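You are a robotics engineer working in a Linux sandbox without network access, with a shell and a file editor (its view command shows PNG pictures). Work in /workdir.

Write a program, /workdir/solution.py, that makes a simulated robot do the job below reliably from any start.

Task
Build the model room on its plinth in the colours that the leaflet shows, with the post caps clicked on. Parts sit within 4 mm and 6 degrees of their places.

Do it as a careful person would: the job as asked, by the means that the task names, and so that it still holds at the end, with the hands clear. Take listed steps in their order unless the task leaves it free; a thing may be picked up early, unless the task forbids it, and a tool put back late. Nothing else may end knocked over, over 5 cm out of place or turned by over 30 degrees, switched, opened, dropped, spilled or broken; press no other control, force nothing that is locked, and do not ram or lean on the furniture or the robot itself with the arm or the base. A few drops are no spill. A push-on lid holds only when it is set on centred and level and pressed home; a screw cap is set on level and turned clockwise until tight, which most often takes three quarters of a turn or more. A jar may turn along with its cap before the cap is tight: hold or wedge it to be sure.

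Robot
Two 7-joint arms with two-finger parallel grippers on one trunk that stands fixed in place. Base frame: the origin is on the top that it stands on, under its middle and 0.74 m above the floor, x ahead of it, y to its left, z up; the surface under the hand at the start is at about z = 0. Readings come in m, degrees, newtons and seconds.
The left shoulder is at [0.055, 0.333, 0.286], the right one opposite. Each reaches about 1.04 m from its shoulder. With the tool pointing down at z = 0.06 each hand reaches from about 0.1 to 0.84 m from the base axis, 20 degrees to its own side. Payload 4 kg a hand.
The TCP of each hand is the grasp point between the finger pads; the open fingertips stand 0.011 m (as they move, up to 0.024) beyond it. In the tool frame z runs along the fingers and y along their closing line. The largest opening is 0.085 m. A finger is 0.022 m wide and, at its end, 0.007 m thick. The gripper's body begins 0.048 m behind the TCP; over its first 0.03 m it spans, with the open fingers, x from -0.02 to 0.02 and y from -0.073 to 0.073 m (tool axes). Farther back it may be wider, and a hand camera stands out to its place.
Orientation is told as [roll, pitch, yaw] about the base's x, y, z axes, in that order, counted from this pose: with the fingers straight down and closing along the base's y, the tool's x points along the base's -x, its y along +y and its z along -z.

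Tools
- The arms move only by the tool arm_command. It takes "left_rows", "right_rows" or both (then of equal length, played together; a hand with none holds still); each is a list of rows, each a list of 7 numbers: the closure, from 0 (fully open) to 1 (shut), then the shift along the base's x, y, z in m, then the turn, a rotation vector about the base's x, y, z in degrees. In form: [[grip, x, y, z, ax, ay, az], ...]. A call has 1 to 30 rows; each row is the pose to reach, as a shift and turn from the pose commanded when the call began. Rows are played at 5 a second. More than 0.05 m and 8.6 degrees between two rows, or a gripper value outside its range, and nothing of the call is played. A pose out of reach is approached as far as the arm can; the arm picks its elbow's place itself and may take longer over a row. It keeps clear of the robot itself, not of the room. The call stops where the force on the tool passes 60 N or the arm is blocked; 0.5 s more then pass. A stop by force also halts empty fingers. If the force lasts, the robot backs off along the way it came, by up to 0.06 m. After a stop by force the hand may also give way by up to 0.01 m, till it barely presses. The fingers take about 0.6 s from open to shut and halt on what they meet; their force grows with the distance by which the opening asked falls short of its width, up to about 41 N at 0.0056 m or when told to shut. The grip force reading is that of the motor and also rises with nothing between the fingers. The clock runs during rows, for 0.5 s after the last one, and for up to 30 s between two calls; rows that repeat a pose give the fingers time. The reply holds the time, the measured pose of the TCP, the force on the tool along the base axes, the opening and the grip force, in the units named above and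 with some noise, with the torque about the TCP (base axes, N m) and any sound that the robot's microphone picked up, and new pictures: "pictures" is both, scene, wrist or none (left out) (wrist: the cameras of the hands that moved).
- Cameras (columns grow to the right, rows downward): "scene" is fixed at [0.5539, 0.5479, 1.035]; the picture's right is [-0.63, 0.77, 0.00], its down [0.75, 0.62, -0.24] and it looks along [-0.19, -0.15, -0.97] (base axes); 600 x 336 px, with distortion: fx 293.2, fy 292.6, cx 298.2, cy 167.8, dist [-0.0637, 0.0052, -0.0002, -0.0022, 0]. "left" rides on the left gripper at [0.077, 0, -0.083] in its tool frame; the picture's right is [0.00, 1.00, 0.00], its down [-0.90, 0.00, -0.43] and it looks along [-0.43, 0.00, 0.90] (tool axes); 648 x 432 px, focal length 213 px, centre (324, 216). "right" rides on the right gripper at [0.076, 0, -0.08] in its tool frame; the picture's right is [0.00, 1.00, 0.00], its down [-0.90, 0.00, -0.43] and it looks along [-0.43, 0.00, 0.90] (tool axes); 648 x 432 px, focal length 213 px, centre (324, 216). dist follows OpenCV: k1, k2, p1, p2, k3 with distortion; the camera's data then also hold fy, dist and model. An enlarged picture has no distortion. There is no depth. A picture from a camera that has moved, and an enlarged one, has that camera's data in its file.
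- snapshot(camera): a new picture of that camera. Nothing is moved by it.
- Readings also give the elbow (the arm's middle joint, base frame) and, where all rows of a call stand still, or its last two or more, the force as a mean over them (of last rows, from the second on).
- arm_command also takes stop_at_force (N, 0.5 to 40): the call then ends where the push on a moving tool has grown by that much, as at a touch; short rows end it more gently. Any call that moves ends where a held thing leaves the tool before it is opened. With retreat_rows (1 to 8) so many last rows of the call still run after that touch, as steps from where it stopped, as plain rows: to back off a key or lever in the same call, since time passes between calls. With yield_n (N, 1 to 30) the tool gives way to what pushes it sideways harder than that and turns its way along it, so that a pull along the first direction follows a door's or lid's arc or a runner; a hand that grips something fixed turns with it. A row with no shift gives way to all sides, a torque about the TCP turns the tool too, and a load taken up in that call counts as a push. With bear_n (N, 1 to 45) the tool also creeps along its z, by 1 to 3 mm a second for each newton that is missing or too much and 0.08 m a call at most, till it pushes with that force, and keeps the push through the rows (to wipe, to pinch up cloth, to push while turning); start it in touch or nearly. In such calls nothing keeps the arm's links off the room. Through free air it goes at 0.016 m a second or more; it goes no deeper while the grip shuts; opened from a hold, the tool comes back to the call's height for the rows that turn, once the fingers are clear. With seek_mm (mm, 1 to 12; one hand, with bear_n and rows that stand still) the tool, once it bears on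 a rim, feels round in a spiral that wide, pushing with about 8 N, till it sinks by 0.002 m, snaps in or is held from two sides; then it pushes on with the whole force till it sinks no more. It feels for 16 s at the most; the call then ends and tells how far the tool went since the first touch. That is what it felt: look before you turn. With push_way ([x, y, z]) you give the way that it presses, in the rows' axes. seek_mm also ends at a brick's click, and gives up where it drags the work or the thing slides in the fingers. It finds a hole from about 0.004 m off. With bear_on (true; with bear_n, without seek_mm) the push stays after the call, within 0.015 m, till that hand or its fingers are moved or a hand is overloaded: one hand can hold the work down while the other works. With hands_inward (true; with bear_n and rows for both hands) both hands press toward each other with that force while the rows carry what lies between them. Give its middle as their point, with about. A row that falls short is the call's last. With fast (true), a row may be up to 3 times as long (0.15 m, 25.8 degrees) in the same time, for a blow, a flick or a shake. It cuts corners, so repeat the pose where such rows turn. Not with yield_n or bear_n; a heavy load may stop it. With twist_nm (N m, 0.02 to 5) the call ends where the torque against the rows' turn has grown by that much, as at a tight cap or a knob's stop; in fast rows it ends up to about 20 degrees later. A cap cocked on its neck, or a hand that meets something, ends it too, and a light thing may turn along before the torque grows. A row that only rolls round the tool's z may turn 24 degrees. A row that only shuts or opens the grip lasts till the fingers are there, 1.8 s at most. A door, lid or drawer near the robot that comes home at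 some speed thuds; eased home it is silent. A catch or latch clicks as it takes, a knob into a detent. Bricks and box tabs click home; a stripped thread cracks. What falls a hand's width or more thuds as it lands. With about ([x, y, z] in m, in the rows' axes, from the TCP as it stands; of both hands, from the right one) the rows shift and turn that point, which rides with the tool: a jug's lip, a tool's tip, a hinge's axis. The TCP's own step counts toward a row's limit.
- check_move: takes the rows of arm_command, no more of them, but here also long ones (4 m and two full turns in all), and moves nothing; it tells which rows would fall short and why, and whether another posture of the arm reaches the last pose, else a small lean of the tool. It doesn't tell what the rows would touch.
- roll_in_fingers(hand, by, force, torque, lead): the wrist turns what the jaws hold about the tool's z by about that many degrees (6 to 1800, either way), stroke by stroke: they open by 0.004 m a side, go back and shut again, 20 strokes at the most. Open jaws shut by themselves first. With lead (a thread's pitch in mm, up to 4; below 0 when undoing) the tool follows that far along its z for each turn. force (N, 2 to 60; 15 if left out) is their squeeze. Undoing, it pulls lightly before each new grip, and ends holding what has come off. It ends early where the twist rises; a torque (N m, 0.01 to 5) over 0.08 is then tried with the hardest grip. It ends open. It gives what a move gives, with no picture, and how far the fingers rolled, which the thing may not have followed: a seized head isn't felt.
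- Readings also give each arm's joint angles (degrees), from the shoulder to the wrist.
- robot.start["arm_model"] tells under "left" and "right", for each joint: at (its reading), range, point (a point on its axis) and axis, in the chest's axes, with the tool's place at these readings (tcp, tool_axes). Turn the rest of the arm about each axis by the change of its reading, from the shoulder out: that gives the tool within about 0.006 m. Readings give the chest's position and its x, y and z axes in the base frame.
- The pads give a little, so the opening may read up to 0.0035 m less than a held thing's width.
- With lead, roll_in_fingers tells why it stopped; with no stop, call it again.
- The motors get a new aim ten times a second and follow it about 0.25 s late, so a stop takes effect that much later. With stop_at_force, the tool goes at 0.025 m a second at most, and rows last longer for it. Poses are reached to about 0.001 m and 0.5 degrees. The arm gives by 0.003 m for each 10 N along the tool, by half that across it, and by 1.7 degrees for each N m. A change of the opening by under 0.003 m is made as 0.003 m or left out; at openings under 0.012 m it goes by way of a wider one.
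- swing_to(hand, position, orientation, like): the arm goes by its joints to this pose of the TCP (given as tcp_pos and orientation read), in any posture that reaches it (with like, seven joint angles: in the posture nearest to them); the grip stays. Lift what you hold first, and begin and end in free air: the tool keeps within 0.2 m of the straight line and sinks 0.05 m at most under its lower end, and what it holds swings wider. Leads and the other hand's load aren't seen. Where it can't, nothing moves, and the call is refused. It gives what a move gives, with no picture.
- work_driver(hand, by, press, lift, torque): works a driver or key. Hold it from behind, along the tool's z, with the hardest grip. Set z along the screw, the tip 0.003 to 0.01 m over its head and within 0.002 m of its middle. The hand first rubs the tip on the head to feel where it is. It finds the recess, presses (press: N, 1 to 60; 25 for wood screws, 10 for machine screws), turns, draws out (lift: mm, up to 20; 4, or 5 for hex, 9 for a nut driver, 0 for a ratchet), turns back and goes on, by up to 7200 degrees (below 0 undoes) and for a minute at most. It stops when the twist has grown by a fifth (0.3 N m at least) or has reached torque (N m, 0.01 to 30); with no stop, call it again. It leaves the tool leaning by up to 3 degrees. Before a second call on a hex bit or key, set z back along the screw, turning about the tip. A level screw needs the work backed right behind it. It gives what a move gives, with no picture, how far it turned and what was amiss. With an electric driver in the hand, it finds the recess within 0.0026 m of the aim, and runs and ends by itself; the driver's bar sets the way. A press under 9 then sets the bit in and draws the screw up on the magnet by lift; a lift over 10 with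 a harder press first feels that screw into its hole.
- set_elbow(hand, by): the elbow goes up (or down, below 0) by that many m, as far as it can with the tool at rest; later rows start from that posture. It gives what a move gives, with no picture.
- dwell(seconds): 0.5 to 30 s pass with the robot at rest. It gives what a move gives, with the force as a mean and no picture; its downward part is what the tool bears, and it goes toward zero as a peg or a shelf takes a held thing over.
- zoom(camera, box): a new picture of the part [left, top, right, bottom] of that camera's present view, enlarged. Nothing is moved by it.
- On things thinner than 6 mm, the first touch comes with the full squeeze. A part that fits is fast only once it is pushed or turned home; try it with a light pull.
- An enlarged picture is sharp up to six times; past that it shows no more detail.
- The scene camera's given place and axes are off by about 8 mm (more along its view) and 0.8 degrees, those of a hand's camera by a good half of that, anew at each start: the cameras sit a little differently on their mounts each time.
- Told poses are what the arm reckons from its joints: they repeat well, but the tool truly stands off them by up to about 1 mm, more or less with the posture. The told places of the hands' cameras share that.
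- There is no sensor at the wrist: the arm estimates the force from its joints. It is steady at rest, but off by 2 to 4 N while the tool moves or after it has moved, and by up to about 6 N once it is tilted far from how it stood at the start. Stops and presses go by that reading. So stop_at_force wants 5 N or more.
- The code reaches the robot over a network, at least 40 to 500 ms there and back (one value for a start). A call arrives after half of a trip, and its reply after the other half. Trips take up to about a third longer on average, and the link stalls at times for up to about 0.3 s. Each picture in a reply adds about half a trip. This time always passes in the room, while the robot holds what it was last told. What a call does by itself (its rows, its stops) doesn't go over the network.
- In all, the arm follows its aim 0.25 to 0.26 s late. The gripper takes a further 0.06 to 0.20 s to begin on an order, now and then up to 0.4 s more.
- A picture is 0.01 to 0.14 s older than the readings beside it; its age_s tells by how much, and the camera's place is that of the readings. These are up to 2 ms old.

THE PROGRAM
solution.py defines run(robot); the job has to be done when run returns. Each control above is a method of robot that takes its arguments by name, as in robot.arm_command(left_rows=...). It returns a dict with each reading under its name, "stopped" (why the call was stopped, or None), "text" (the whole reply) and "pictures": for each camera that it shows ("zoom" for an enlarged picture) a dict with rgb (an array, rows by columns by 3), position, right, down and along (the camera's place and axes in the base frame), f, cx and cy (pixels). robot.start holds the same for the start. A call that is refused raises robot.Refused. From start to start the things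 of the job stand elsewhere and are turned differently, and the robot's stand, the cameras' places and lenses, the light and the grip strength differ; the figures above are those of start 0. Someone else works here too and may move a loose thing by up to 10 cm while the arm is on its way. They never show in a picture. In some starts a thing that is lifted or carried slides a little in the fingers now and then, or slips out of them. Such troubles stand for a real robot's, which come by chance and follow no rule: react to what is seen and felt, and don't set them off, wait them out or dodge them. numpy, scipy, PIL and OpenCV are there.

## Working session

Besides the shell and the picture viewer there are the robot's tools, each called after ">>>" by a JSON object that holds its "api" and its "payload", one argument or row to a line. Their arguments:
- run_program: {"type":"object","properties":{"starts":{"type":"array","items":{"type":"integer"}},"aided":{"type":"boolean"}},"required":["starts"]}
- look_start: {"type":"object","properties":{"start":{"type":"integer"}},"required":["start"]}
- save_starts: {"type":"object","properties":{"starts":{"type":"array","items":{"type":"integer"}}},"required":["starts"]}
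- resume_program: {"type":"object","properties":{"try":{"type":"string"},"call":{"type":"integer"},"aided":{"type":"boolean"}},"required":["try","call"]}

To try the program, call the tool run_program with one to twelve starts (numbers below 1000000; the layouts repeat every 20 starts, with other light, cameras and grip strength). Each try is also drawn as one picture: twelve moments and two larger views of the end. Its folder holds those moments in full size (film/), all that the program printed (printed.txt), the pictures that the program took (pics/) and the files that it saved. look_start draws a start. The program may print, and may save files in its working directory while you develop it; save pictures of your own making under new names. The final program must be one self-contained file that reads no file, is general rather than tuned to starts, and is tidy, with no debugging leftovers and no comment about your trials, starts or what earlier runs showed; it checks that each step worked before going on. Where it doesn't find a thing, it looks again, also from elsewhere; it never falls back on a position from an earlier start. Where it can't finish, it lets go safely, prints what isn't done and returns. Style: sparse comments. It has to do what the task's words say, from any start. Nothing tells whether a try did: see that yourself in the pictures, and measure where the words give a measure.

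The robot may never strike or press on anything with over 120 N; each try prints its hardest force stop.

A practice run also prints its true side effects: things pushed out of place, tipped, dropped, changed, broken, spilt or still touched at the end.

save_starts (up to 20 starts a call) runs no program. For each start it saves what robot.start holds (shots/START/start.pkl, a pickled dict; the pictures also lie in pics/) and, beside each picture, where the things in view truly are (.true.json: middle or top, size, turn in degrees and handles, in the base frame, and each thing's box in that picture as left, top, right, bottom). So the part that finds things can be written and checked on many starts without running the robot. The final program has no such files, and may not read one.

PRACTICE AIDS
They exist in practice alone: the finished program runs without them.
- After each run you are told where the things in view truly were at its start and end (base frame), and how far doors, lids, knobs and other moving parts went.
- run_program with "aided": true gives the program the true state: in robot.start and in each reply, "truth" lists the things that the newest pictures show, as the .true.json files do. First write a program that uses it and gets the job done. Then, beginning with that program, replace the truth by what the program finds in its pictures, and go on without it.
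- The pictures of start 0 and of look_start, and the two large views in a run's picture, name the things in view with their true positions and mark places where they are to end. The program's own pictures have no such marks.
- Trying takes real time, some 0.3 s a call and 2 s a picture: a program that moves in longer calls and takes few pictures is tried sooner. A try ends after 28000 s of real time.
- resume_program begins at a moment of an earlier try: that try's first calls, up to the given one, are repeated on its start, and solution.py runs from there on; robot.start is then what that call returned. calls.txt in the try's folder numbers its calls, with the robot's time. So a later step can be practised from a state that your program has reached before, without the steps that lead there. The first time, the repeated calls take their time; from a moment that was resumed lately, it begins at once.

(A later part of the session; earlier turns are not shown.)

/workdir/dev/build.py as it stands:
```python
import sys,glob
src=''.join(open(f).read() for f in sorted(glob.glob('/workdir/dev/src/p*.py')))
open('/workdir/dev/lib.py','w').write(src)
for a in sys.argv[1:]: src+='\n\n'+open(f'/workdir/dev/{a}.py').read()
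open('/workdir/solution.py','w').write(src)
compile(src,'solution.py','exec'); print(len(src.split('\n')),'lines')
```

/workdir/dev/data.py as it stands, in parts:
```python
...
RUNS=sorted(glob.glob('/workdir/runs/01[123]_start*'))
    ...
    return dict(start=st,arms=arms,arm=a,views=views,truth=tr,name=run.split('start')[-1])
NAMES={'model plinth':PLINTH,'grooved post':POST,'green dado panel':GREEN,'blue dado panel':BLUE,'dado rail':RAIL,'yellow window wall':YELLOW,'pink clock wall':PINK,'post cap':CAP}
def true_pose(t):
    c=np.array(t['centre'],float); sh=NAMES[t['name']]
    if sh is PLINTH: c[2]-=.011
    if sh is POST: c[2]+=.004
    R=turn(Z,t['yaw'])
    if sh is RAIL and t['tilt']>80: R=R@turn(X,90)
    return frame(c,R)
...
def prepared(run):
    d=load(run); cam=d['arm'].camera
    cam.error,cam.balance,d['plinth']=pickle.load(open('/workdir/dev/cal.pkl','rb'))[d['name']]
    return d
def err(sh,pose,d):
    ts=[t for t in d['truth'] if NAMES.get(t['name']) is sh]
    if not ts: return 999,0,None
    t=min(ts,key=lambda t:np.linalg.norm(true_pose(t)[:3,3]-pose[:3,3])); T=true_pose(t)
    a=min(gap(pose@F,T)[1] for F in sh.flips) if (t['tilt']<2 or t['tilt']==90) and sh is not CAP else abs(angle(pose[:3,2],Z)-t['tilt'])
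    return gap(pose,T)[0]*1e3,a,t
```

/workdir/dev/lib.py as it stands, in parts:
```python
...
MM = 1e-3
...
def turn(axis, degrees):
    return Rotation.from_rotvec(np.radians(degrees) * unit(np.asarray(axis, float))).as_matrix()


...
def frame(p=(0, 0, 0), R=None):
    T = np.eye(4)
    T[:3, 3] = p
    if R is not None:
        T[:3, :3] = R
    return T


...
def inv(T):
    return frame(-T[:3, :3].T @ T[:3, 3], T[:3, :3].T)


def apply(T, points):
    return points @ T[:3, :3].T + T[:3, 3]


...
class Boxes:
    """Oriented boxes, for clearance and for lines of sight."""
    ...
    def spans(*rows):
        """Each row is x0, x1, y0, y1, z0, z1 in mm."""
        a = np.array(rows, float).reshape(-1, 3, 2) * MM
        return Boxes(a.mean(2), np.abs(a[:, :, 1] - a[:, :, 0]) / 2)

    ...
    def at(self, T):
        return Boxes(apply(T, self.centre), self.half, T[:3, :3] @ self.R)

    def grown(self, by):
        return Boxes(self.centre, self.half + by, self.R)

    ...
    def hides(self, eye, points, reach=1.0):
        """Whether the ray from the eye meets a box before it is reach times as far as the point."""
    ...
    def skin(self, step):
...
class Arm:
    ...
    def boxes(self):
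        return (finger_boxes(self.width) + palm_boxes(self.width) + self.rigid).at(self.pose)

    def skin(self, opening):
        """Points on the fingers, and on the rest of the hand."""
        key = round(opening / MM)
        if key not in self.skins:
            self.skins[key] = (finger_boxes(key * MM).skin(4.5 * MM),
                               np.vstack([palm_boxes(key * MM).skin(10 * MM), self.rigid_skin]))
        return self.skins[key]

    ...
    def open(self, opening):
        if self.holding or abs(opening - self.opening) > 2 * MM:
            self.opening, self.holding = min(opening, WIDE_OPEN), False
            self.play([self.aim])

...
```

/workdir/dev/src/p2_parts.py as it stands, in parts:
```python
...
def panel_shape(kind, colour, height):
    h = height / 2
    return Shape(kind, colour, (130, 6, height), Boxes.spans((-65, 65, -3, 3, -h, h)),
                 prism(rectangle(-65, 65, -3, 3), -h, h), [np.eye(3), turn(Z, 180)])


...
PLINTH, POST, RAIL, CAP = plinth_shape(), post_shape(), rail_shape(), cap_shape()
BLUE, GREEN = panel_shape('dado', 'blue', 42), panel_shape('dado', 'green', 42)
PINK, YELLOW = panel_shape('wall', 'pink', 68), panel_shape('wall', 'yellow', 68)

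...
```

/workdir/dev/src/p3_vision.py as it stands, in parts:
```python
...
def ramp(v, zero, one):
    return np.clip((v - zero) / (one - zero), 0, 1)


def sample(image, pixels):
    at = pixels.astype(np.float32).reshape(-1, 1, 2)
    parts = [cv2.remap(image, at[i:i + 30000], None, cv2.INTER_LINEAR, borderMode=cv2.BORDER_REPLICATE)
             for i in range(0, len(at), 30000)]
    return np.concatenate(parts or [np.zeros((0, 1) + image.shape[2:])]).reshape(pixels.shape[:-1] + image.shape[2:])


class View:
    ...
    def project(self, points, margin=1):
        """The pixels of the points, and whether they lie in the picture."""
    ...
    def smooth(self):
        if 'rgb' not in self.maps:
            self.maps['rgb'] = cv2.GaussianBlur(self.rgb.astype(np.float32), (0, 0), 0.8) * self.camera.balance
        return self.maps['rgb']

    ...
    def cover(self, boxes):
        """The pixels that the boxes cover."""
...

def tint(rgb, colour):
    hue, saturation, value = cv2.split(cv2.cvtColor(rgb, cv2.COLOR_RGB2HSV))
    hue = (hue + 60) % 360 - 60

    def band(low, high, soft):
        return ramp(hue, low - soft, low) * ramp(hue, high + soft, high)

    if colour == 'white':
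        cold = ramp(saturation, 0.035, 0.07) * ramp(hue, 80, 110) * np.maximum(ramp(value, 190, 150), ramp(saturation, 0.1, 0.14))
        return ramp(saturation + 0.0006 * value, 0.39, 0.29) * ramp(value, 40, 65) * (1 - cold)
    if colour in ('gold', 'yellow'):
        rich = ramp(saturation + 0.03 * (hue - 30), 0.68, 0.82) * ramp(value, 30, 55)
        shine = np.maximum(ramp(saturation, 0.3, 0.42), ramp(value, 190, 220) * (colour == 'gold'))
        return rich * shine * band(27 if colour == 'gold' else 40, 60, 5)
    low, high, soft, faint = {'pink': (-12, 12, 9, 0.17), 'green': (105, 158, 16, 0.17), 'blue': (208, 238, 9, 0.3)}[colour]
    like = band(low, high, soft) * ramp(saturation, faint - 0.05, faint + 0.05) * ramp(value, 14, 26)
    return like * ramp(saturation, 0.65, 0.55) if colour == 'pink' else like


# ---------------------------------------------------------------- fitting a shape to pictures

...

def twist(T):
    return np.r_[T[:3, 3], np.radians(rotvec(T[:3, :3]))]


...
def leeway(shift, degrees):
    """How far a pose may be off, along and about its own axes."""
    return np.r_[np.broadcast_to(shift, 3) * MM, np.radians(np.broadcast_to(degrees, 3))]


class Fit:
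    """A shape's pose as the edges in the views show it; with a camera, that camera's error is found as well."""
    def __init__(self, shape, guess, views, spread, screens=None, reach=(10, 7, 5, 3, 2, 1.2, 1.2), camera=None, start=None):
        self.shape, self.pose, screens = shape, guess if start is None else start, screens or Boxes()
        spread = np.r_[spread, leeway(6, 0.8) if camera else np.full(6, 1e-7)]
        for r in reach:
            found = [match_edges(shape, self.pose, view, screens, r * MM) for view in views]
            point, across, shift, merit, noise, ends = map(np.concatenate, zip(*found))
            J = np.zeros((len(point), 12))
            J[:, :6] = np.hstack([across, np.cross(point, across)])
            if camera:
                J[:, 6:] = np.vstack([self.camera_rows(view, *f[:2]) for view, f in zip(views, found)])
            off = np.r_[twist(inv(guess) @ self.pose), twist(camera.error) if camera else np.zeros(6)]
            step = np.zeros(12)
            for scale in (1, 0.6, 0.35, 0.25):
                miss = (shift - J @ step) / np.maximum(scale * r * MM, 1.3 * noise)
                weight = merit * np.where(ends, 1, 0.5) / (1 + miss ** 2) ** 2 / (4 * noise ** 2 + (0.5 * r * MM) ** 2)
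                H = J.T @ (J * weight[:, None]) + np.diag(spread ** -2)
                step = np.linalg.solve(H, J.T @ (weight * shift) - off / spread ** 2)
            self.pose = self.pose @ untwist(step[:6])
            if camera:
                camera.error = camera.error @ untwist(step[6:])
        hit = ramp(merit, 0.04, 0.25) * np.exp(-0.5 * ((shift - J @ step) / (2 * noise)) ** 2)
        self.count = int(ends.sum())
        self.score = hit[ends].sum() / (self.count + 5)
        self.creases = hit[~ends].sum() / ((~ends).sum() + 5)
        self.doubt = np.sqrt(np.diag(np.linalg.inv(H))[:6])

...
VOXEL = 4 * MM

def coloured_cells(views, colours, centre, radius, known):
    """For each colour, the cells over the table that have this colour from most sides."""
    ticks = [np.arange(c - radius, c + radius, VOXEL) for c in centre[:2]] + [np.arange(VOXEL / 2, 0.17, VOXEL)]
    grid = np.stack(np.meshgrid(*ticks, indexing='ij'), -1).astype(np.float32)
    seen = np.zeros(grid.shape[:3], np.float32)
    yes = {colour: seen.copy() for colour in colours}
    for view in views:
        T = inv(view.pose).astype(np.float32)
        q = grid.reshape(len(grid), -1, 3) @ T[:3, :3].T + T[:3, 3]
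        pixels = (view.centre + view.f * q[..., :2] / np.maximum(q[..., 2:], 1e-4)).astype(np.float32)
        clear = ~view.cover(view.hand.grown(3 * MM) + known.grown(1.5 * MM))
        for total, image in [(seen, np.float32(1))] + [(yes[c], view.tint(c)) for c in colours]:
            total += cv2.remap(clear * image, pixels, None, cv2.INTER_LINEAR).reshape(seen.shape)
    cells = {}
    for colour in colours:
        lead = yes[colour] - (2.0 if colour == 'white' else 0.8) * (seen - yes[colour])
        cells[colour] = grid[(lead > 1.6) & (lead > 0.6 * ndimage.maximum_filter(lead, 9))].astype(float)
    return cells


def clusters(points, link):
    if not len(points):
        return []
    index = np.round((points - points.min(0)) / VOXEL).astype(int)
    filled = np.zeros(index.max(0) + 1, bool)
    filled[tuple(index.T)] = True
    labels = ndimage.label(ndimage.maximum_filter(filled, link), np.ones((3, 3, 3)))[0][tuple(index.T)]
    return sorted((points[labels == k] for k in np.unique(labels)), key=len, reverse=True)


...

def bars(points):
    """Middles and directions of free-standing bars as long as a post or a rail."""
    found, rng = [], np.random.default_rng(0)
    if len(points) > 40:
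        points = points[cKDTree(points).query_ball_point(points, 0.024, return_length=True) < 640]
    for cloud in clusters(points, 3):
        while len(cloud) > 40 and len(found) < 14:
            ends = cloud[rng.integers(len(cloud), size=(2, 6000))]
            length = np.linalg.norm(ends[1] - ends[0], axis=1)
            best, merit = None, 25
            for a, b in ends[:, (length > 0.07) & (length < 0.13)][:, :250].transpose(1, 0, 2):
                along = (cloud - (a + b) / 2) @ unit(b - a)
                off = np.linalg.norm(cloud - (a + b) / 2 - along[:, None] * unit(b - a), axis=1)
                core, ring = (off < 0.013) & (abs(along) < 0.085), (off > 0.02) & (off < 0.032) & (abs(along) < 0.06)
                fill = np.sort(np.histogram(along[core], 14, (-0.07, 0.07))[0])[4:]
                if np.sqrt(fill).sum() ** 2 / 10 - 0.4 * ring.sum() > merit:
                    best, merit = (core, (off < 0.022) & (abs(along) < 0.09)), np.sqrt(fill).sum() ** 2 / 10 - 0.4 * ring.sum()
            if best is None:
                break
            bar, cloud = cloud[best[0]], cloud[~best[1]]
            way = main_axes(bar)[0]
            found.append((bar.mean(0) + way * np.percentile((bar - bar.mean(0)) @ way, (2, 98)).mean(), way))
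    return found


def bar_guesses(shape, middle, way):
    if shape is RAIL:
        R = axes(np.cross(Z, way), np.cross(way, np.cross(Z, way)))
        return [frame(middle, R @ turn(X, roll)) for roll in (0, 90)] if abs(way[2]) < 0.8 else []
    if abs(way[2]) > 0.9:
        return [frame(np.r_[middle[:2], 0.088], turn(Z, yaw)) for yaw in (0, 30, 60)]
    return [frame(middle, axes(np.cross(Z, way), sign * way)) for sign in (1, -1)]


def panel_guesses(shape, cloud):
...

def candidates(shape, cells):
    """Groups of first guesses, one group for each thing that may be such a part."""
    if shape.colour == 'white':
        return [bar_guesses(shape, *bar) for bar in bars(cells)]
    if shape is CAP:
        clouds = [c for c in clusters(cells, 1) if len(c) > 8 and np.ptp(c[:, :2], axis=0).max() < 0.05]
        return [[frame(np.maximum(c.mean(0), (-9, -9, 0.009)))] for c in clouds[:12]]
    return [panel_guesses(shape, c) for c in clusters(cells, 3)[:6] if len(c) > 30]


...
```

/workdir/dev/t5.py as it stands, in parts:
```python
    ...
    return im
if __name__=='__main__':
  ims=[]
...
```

View /workdir/dev/a.png

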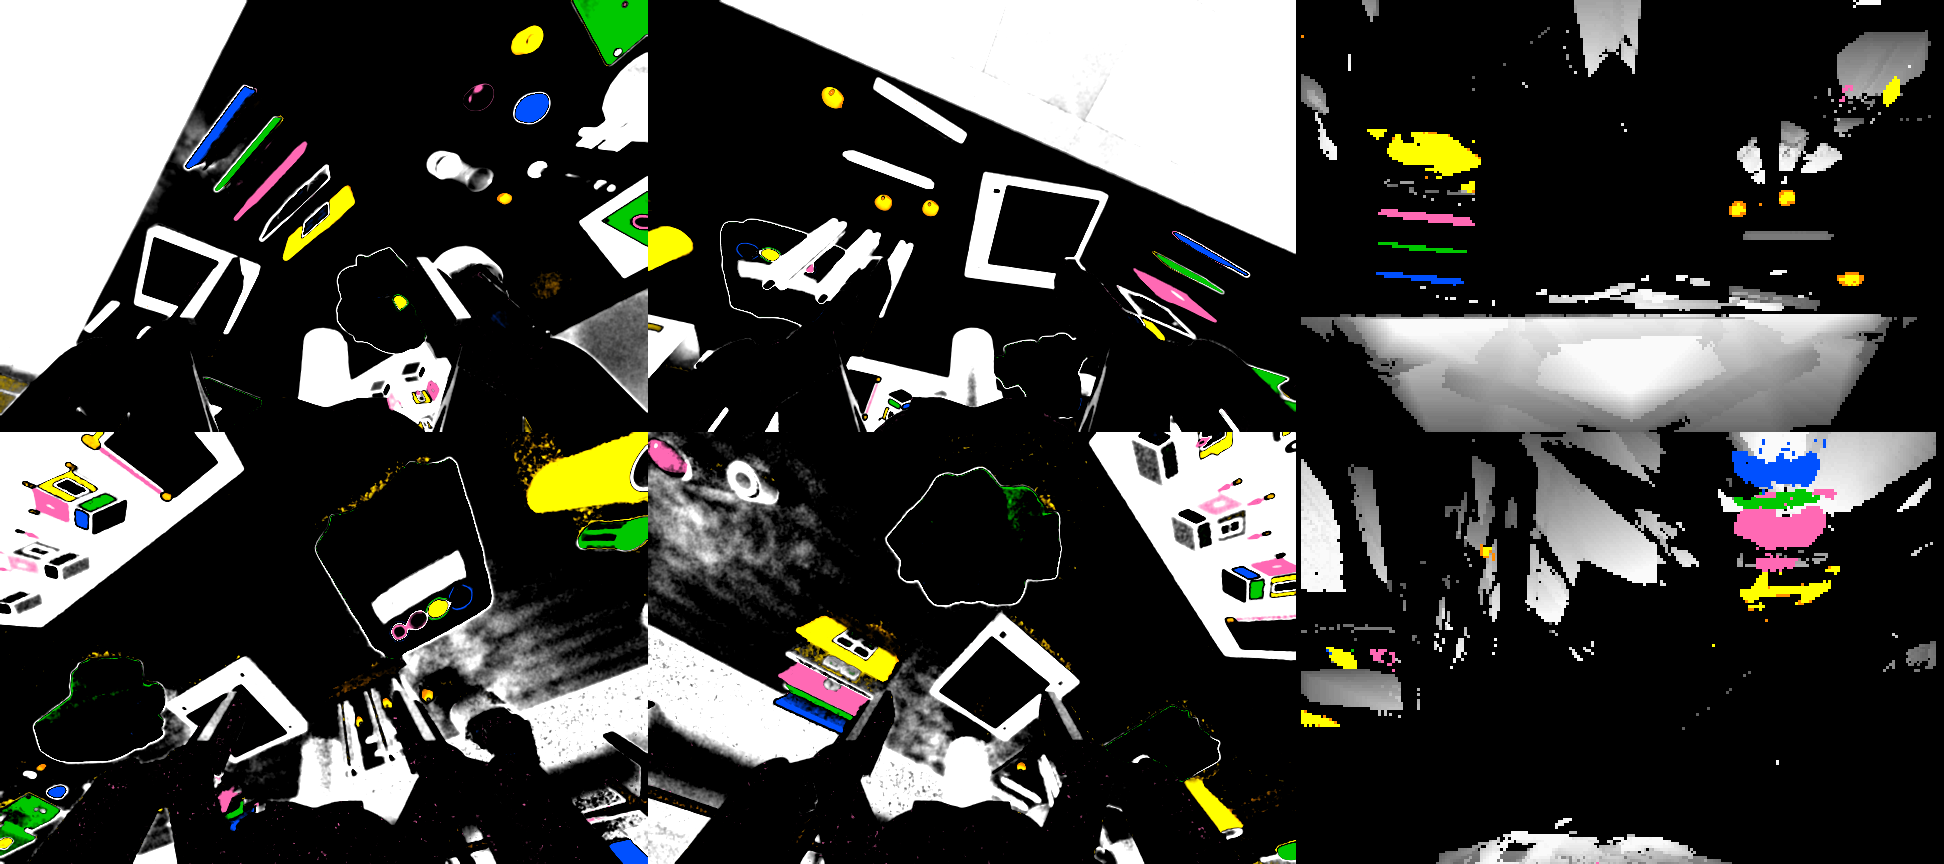

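```bash
cd /workdir && python3 - <<'E'
p='dev/src/p3_vision.py'
s=open(p).read()
s=s.replace('''            self.maps['rgb'] = cv2.GaussianBlur(self.rgb.astype(np.float32), (0, 0), 0.8) * self.camera.balance
''','''            rgb = cv2.GaussianBlur(self.rgb.astype(np.float32), (0, 0), 0.8) * self.camera.balance
            red = rgb[..., 0][tint(rgb, 'wood') > 0.5]
            exposure = np.clip(np.percentile(red, 70) / 170, 0.7, 1.3) if len(red) > 5000 else 1
            self.maps['rgb'] = rgb / np.float32(exposure)
''')
a=s.index("    if colour == 'white':\n        cold"); b=s.index("    if colour in ('gold', 'yellow')")
s=s[:a]+'''    if colour == 'white':
        warmth = (rgb[..., 0] - rgb[..., 2]) / (value + 1)
        pale = ramp(saturation, 0.05, -0.04 + 0 * value) * 0 + ramp(saturation + 0.001 * np.minimum(value, 190), 0.385, 0.305)
        return pale * ramp(value + 600 * np.clip(warmth, -0.1, 0.13), 115, 150)
'''.replace("ramp(saturation, 0.05, -0.04 + 0 * value) * 0 + ","")+s[b:]
a=s.index("    low, high, soft, faint ="); b=s.index("# ---------------------------------------------------------------- fitting")
s=s[:a]+'''    low, high, soft, faint, strong = HUES[colour]
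    return (band(low, high, soft) * ramp(saturation, faint - 0.08, faint) * ramp(saturation, strong + 0.08, strong)
            * ramp(value, 14, 26))


'''+s[b:]
s=s.replace('''def tint(rgb, colour):''','''# Lowest and highest hue, their tolerance, lowest and highest saturation.
HUES = {'pink': (-12, 12, 9, 0.21, 0.55), 'green': (105, 158, 16, 0.21, 0.6), 'blue': (208, 238, 9, 0.34, 0.8),
        'grey': (205, 235, 12, 0.14, 0.24), 'wood': (24, 40, 4, 0.24, 0.6), 'table': (33.5, 40, 2, 0.2, 0.52)}


def tint(rgb, colour):''')
s=s.replace('''        self.doubt =''','''        self.fill = fill(shape, self.pose, views, screens)
        self.quality = (self.score + 0.3 * self.creases) * ramp(self.fill, 0.15, 0.6)
        self.doubt =''')
s=s.replace('''def twist(T):''','''def fill(shape, pose, views, screens):
    """The share of the shape, where it is in sight, that has its colour."""
    points, likes = apply(pose, shape.skin[::3] * 0.9), []
    for view in views:
        pixels, inside = view.project(points)
        likes.append(sample(view.tint(shape.colour), pixels[inside & ~(screens + view.hand).hides(view.eye, points)]))
    return np.concatenate(likes).sum() / (sum(map(len, likes)) + 2)


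def twist(T):''')
a=s.index("def coloured_cells"); b=s.index("def clusters")
s=s[:a]+'''class Hull:
    """For each colour, how far the views agree that a cell over the table has it."""

    def __init__(self, views, colours, centre, radius, known):
        ticks = [np.arange(c - radius, c + radius, VOXEL) for c in centre[:2]] + [np.arange(VOXEL / 2, 0.18, VOXEL)]
        self.grid = np.stack(np.meshgrid(*ticks, indexing='ij'), -1).astype(np.float32)
        self.seen = np.zeros(self.grid.shape[:3], np.float32)
        self.yes = {colour: self.seen.copy() for colour in colours}
        for view in views:
            T = inv(view.pose).astype(np.float32)
            q = self.grid.reshape(len(self.grid), -1, 3) @ T[:3, :3].T + T[:3, 3]
            pixels = (view.centre + view.f * q[..., :2] / np.maximum(q[..., 2:], 1e-4)).astype(np.float32)
            clear = ~view.cover(view.hand.grown(3 * MM) + known.grown(1.5 * MM))
            for total, image in [(self.seen, np.float32(1))] + [(self.yes[c], view.tint(c)) for c in colours]:
                total += cv2.remap(clear * image, pixels, None, cv2.INTER_LINEAR).reshape(total.shape)

    def cells(self, colour):
        lead = self.yes[colour] - 0.8 * (self.seen - self.yes[colour])
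        return self.grid[(lead > 0.9) & (lead > 0.72 * ndimage.maximum_filter(lead, 9))].astype(float)

    def bars(self):
        """Middles and directions of white bars as long as a post or a rail, best first."""
        share = ndimage.gaussian_filter((self.yes['white'] / (self.seen + 0.5)) ** 2, 0.6)
        bulk = ndimage.uniform_filter(share, (13, 13, 5))
        index = np.argwhere((share > 0.3) & (share - bulk > 0.1) & (share > 0.8 * ndimage.maximum_filter(share, 3)))
        share = np.pad(share, 26)
        strides = np.array(share.strides) // share.itemsize
        start, best, best_way = (index + 26) @ strides, np.zeros(len(index)), np.zeros((len(index), 3))

        def mean(offsets, power=1.0):
            steps = np.round(offsets / VOXEL).astype(int) @ strides
            return np.mean([share.flat[start + k] ** power for k in steps], 0) ** (1 / power)

        for tilt in range(0, 91, 10):
            for yaw in np.linspace(0, 360, max(1, int(40 * np.sin(np.radians(tilt)))), endpoint=False):
                u, v, way = (turn(Z, yaw) @ turn(Y, tilt)).T
                line = np.linspace(-0.052, 0.052, 9)[:, None] * way
                flank = np.maximum(*(mean(np.vstack([line[::2] + 0.024 * w, line[::2] - 0.024 * w])) for w in (u, v)))
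                merit = mean(line, 0.5) - flank - 0.3 * mean(np.outer((-0.088, -0.076, 0.076, 0.088), way))
                best_way[merit > best], best = way, np.maximum(merit, best)
        found, points = [], self.grid[tuple(index.T)].astype(float)
        while len(found) < 12 and best.max(initial=0) > 0.12:
            middle, way = points[best.argmax()], best_way[best.argmax()]
            found.append((middle, way))
            along = np.clip((points - middle) @ way, -0.065, 0.065)
            best[np.linalg.norm(points - middle - along[:, None] * way, axis=1) < 0.022] = 0
        return found


'''+s[b:]
a=s.index("def bars(points):"); b=s.index("def bar_guesses")
s=s[:a]+s[b:]
a=s.index("def candidates(")
s=s[:a]+'''def candidates(hull, shapes):
    """For each thing that may be one of these parts, the shapes and poses that it may have."""
    found = []
    white = [shape for shape in shapes if shape.colour == 'white']
    if white:
        found += [[(shape, T) for shape in white for T in bar_guesses(shape, *bar)] for bar in hull.bars()]
    for shape in shapes:
        if shape is CAP:
            clouds = [c for c in clusters(hull.cells('gold'), 1) if len(c) > 8 and np.ptp(c[:, :2], axis=0).max() < 0.07]
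            found += [[(CAP, frame(np.maximum(c.mean(0), (-9, -9, 0.009))))] for c in clouds[:12]]
        elif shape not in white:
            clouds = [c for c in clusters(hull.cells(shape.colour), 3)[:4] if len(c) > 30]
            found += [[(shape, T) for T in panel_guesses(shape, c)] for c in clouds]
    return [guesses for guesses in found if guesses]


def best_fit(guesses, views, screens, spread=leeway(12, 15)):
    return max((Fit(shape, T, views, spread, screens) for shape, T in guesses), key=lambda fit: fit.quality)
'''
open(p,'w').write(s)
p='dev/src/p2_parts.py'
s=open(p).read()
s=s.replace("PINK, YELLOW = panel_shape('wall', 'pink', 68), panel_shape('wall', 'yellow', 68)","PINK, YELLOW, GREY = (panel_shape('wall', colour, 68) for colour in ('pink', 'yellow', 'grey'))\nPARTS = [POST, RAIL, CAP, BLUE, GREEN, PINK, YELLOW, GREY]")
open(p,'w').write(s)
E
python3 dev/build.py && cd dev && sed -i "s/'post cap':CAP}/'post cap':CAP,'grey window wall':GREY}/" data.py && cat > t4.py <<'E'
from data import *
BORDER=Boxes.spans((-95,95,61,95,0,22),(-95,-61,-95,95,0,22),(87,95,-95,95,0,22),(-95,95,-95,-87,0,22))
def report(d,fits):
    out=[]
    for sh in PARTS:
        fs=sorted([f for f in fits if f.shape is sh],key=lambda f:-f.quality); n=sum(NAMES.get(t['name']) is sh for t in d['truth'])
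        out.append((sh.kind if sh.colour in('white','gold') else sh.colour[:3])+' '+' '.join(('%.2f(%.0f,%.0f)'%(f.quality,*err(sh,f.pose,d)[:2]) if err(sh,f.pose,d)[0]<25 else 'x%.2f'%f.quality) for f in fs[:n+1]).replace('0.','.'))
    return '|'.join(out)
def go(run,tags):
    d=prepared(run); t0=time.time()
    vs=[v for v in d['views'] if v.tag=='wide']; va=[v for v in d['views'] if v.tag in tags]
    hull=Hull(vs,{s.colour for s in PARTS},d['plinth'][:3,3],.46,BORDER.at(d['plinth']))
    c=candidates(hull,PARTS); t1=time.time()
    fits=[best_fit(g,va,PLINTH.boxes.at(d['plinth'])) for g in c]
    return d['name']+' '+report(d,fits)+f' {t1-t0:.0f}+{time.time()-t1:.0f}s'
if __name__=='__main__':
    import multiprocessing as mp
    cv2.setNumThreads(1)
    with mp.Pool(2) as p:
        for r in p.starmap(go,[(run,sys.argv[1].split(',')) for run in RUNS if len(sys.argv)<3 or run.split('start')[-1] in sys.argv[2:]]): print(r)
E
OMP_NUM_THREADS=1 python3 t4.py wide
```

```text
896 lines
1 post x.62 x.47 x.42 x.30|rail x.56 x.52 x.48|cap .90(4,8) x.90 x.45 x.40|blu .84(5,12) x.05|gre .60(13,36) x.32|pin .87(3,2) x.36|yel .80(9,3) x.18|gre x.26 x.00 6+4s
200 post .95(1,2) .88(1,2) .61(2,15) x.25|rail 1.01(1,1) .98(1,2) x.45|cap 1.05(1,7) 1.03(0,8) .94(0,2) x.58|blu .89(4,8)|gre .59(6,17) x.20|pin 1.02(1,2)|yel .95(1,1)|gre x.53 x.21 5+4s
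202 post .97(1,0) .65(3,5) .64(5,27) x.43|rail .97(0,2) .96(1,2) x.55|cap .99(1,1) .99(1,2) .87(1,20) x.72|blu .95(1,1)|gre .98(1,1)|pin 1.03(0,1)|yel x.52 x.00|gre x.25 x.23 4+4s
205 post .92(1,1) .91(1,1) .66(5,6) x.35|rail 1.00(2,2) .99(1,2) x.46|cap 1.04(1,1) 1.04(1,3) 1.02(1,2) x.69|blu .93(3,4)|gre .99(2,3) x.49|pin .99(1,0) x.37|yel .78(5,6)|gre x.28 x.27 5+5s
206 post .79(3,2) .69(5,5) .65(2,16) x.36|rail .80(5,2) x.70 .68(4,18)|cap .94(2,5) .92(1,3) .91(2,3) x.74|blu .88(2,2)|gre .88(3,5)|pin .89(3,1)|yel .90(3,3)|gre x.25 x.03 5+4s
208 post .91(1,2) .69(5,5) .63(4,5) x.45|rail .88(2,8) .87(3,1) x.58|cap .99(2,6) .97(1,25) .96(2,6) x.65|blu .81(3,1)|gre .85(1,4)|pin .93(2,1)|yel .85(2,4)|gre x.31 x.23 5+4s
209 post .98(1,1) .97(1,0) x.66 .66(5,21)|rail 1.01(1,1) .93(2,11) x.32|cap 1.08(1,5) 1.07(1,5) 1.07(1,6) x.66|blu .92(2,1)|gre .67(4,13) x.04|pin 1.03(1,0)|yel x.53|gre x.41 4+4s
210 post 1.03(1,1) .91(1,1) .75(3,2) x.66|rail 1.06(0,2) 1.03(0,1) x.36|cap 1.07(0,2) 1.05(0,1) 1.04(0,3) x.76|blu .98(1,2) x.06|gre .89(0,1)|pin 1.04(0,0)|yel 1.05(1,0) x.08|gre  5+4s
211 post 1.00(1,0) .73(6,5) .64(13,11) x.50|rail 1.12(1,4) 1.01(2,1) x.43|cap 1.06(2,4) 1.02(2,2) x.72 x.50|blu .96(1,0)|gre 1.04(1,1)|pin 1.04(1,1)|yel .99(2,4) x.00|gre x.30 x.09 5+4s
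212 post .88(1,1) .67(5,7) .65(4,4) .63(6,6)|rail .83(4,2) .77(8,2) x.31|cap .95(2,2) .94(2,2) .71(1,3) x.64|blu .85(6,1)|gre .53(5,3)|pin .93(1,1)|yel 1.03(3,1) x.14|gre x.30 7+4s
213 post .81(2,1) .60(5,5) x.44 x.39|rail .96(2,6) .81(6,4) x.59|cap .89(2,4) .87(3,5) .85(3,9) x.53|blu .72(5,1)|gre .77(4,4)|pin .81(5,5)|yel .65(14,21)|gre .32(12,41) 7+4s
214 post .99(1,0) .94(1,2) .90(1,1) x.52|rail 1.03(1,0) 1.02(1,0) x.56|cap 1.04(1,8) 1.03(1,7) x.76 x.32|blu .98(2,1)|gre 1.04(2,2)|pin .92(9,4)|yel x.59 x.27|gre .45(4,107) x.21 4+5s
215 post .89(1,2) .84(1,3) .59(6,20) x.58|rail .98(3,5) .92(3,1) x.38|cap .97(1,3) .95(2,3) x.76 .74(1,6)|blu .86(2,1)|gre .75(4,7)|pin .91(3,2)|yel x.49 x.00|gre x.21 x.20 5+4s
201 post x.37 x.29 x.26 x.25|rail x.63 x.61 x.60|cap x.91 .59(1,10) x.42 x.42|blu .80(6,18)|gre .64(18,42) x.26|pin x.50 x.22|yel .78(8,3)|gre x.43 x.16 6+5s
216 post .89(2,2) .72(1,5) .59(3,9) x.40|rail 1.01(3,1) .77(2,12) .77(2,14)|cap .98(2,3) .96(4,15) .93(3,137) x.67|blu .82(3,1)|gre .73(5,8)|pin .98(1,1)|yel .99(1,2) x.05|gre x.28 5+4s
218 post .79(3,1) .78(3,1) .66(3,7) x.42|rail .87(3,3) .85(3,2) x.45|cap .84(4,10) .83(2,2) .76(1,12) x.69|blu .83(4,3)|gre .48(8,4)|pin .92(7,2)|yel .91(6,1)|gre .21(8,122) x.19 5+5s
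219 post .92(1,0) .88(2,2) .64(4,11) x.44|rail 1.02(2,1) .94(2,2) x.57|cap .99(1,7) .97(2,2) .79(2,1) x.72|blu .91(2,2)|gre .90(1,6) x.04|pin .99(2,2)|yel .69(9,1) x.09|gre x.32 x.25 4+5s
```

```bash
cd /workdir/dev && cat > t6.py <<'E'
from data import *
def go(run):
    d=prepared(run); cam=d['arm'].camera; out=[]
    items=sum((NAMES[t['name']].boxes.at(true_pose(t)).grown(.003) for t in d['truth'] if t['name'] in NAMES and t['name']!='model plinth'),Boxes())
    f0=[v.f.copy() for v in d['views']]
    def test():
        f=Fit(PLINTH,d['plinth'],d['views'],leeway((30,30,.5),(.1,.1,8)),items,reach=(5,3,2,1.2,1.2),camera=cam)
        return f
    e0=twist(cam.error)
    for k in (.99,.995,1,1.005,1.01):
        for v,f in zip(d['views'],f0): v.f=f*k
        f=test(); out.append('%.3f'%f.score)
    for v,f in zip(d['views'],f0): v.f=f
    f=test(); e=twist(cam.error)
    return d['name'],' '.join(out),np.round(e0[:3]*1e3,1),np.round(np.degrees(e0[3:]),2),np.round(e[:3]*1e3,1),np.round(np.degrees(e[3:]),2)
import multiprocessing as mp
cv2.setNumThreads(1)
with mp.Pool(2) as p:
    for r in p.map(go,RUNS): print(*r)
E
OMP_NUM_THREADS=1 python3 t6.py
```

```text
1 0.886 0.886 0.885 0.881 0.875 [-2.4  2.   2.8] [-0.26  0.    0.14] [-3.2  2.6  2.9] [-0.15  0.28 -0.47]
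200 0.889 0.891 0.889 0.885 0.878 [-5.5 -3.7 -0.3] [0.27 0.28 0.42] [-5.6 -3.6 -0.3] [0.29 0.3  0.46]
202 0.880 0.883 0.883 0.879 0.870 [-0.4  0.5  7.9] [ 0.17 -0.03 -0.02] [-0.6  1.2  7.9] [ 0.34 -0.    0.02]
205 0.907 0.909 0.906 0.900 0.891 [-4.1 -2.7  5.5] [-0.01 -0.1   0.06] [-3.7 -2.4  5.4] [ 0.07 -0.2   0.19]
206 0.899 0.901 0.898 0.892 0.884 [-1.9  4.8  6.9] [-0.36 -0.01  0.15] [-3.2  4.8  6.9] [-0.35  0.32 -0.16]
208 0.863 0.867 0.869 0.867 0.863 [-2.1  2.1 10.1] [-0.22 -0.19  0.22] [-0.8  2.7 10.3] [-0.07 -0.51  0.42]
209 0.939 0.939 0.933 0.926 0.914 [-1.7  1.3  1.3] [ 0.13 -0.06  0.06] [-2.3  1.5  1.1] [ 0.17  0.08 -0.06]
210 0.928 0.934 0.936 0.933 0.925 [-0.4  2.   7.7] [-0.1   0.24  0.22] [-0.6  2.3  7.8] [-0.02  0.28  0.2 ]
211 0.923 0.923 0.917 0.908 0.895 [-1.3 -5.9 -4.1] [-0.59 -0.11 -0.13] [-0.7 -6.6 -4.3] [-0.72 -0.22 -0.16]
212 0.916 0.920 0.921 0.918 0.912 [ 2.1 -4.5  6.1] [-0.51 -0.33  0.25] [ 1.  -4.   6.1] [-0.41 -0.04 -0.18]
213 0.837 0.844 0.845 0.843 0.839 [ 2.3 -3.3  8.9] [-0.09  0.09 -0.03] [ 1.7 -2.9  9. ] [-0.    0.3  -0.52]
214 0.888 0.895 0.896 0.894 0.890 [-0.3 -3.2  5.5] [-0.05  0.06 -0.01] [-0.8 -3.   5.4] [-0.03  0.18 -0.08]
215 0.853 0.855 0.855 0.853 0.850 [ 2.9  0.7 -0.6] [ 0.08 -0.12 -0.12] [ 3.3  1.3 -0.5] [ 0.19 -0.25  0.06]
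201 0.822 0.822 0.820 0.818 0.811 [ 2.8 -2.8 -6.7] [-0.17  0.24 -0.06] [ 3.3 -2.9 -6.6] [-0.17  0.16 -0.04]
216 0.922 0.923 0.920 0.915 0.906 [-0.6  1.9  3.9] [ 0.14 -0.23 -0.22] [-0.4  2.   3.8] [ 0.16 -0.33  0.11]
218 0.921 0.920 0.916 0.911 0.904 [ 6.1 -1.2 -7.9] [-0.33 -0.32 -0.27] [ 6.6 -0.6 -7.8] [-0.22 -0.53  0.41]
219 0.885 0.888 0.885 0.881 0.874 [  3.7  -1.3 -11.3] [-0.   -0.13 -0.19] [  4.1  -0.9 -11.2] [ 0.1  -0.17 -0.46]
```

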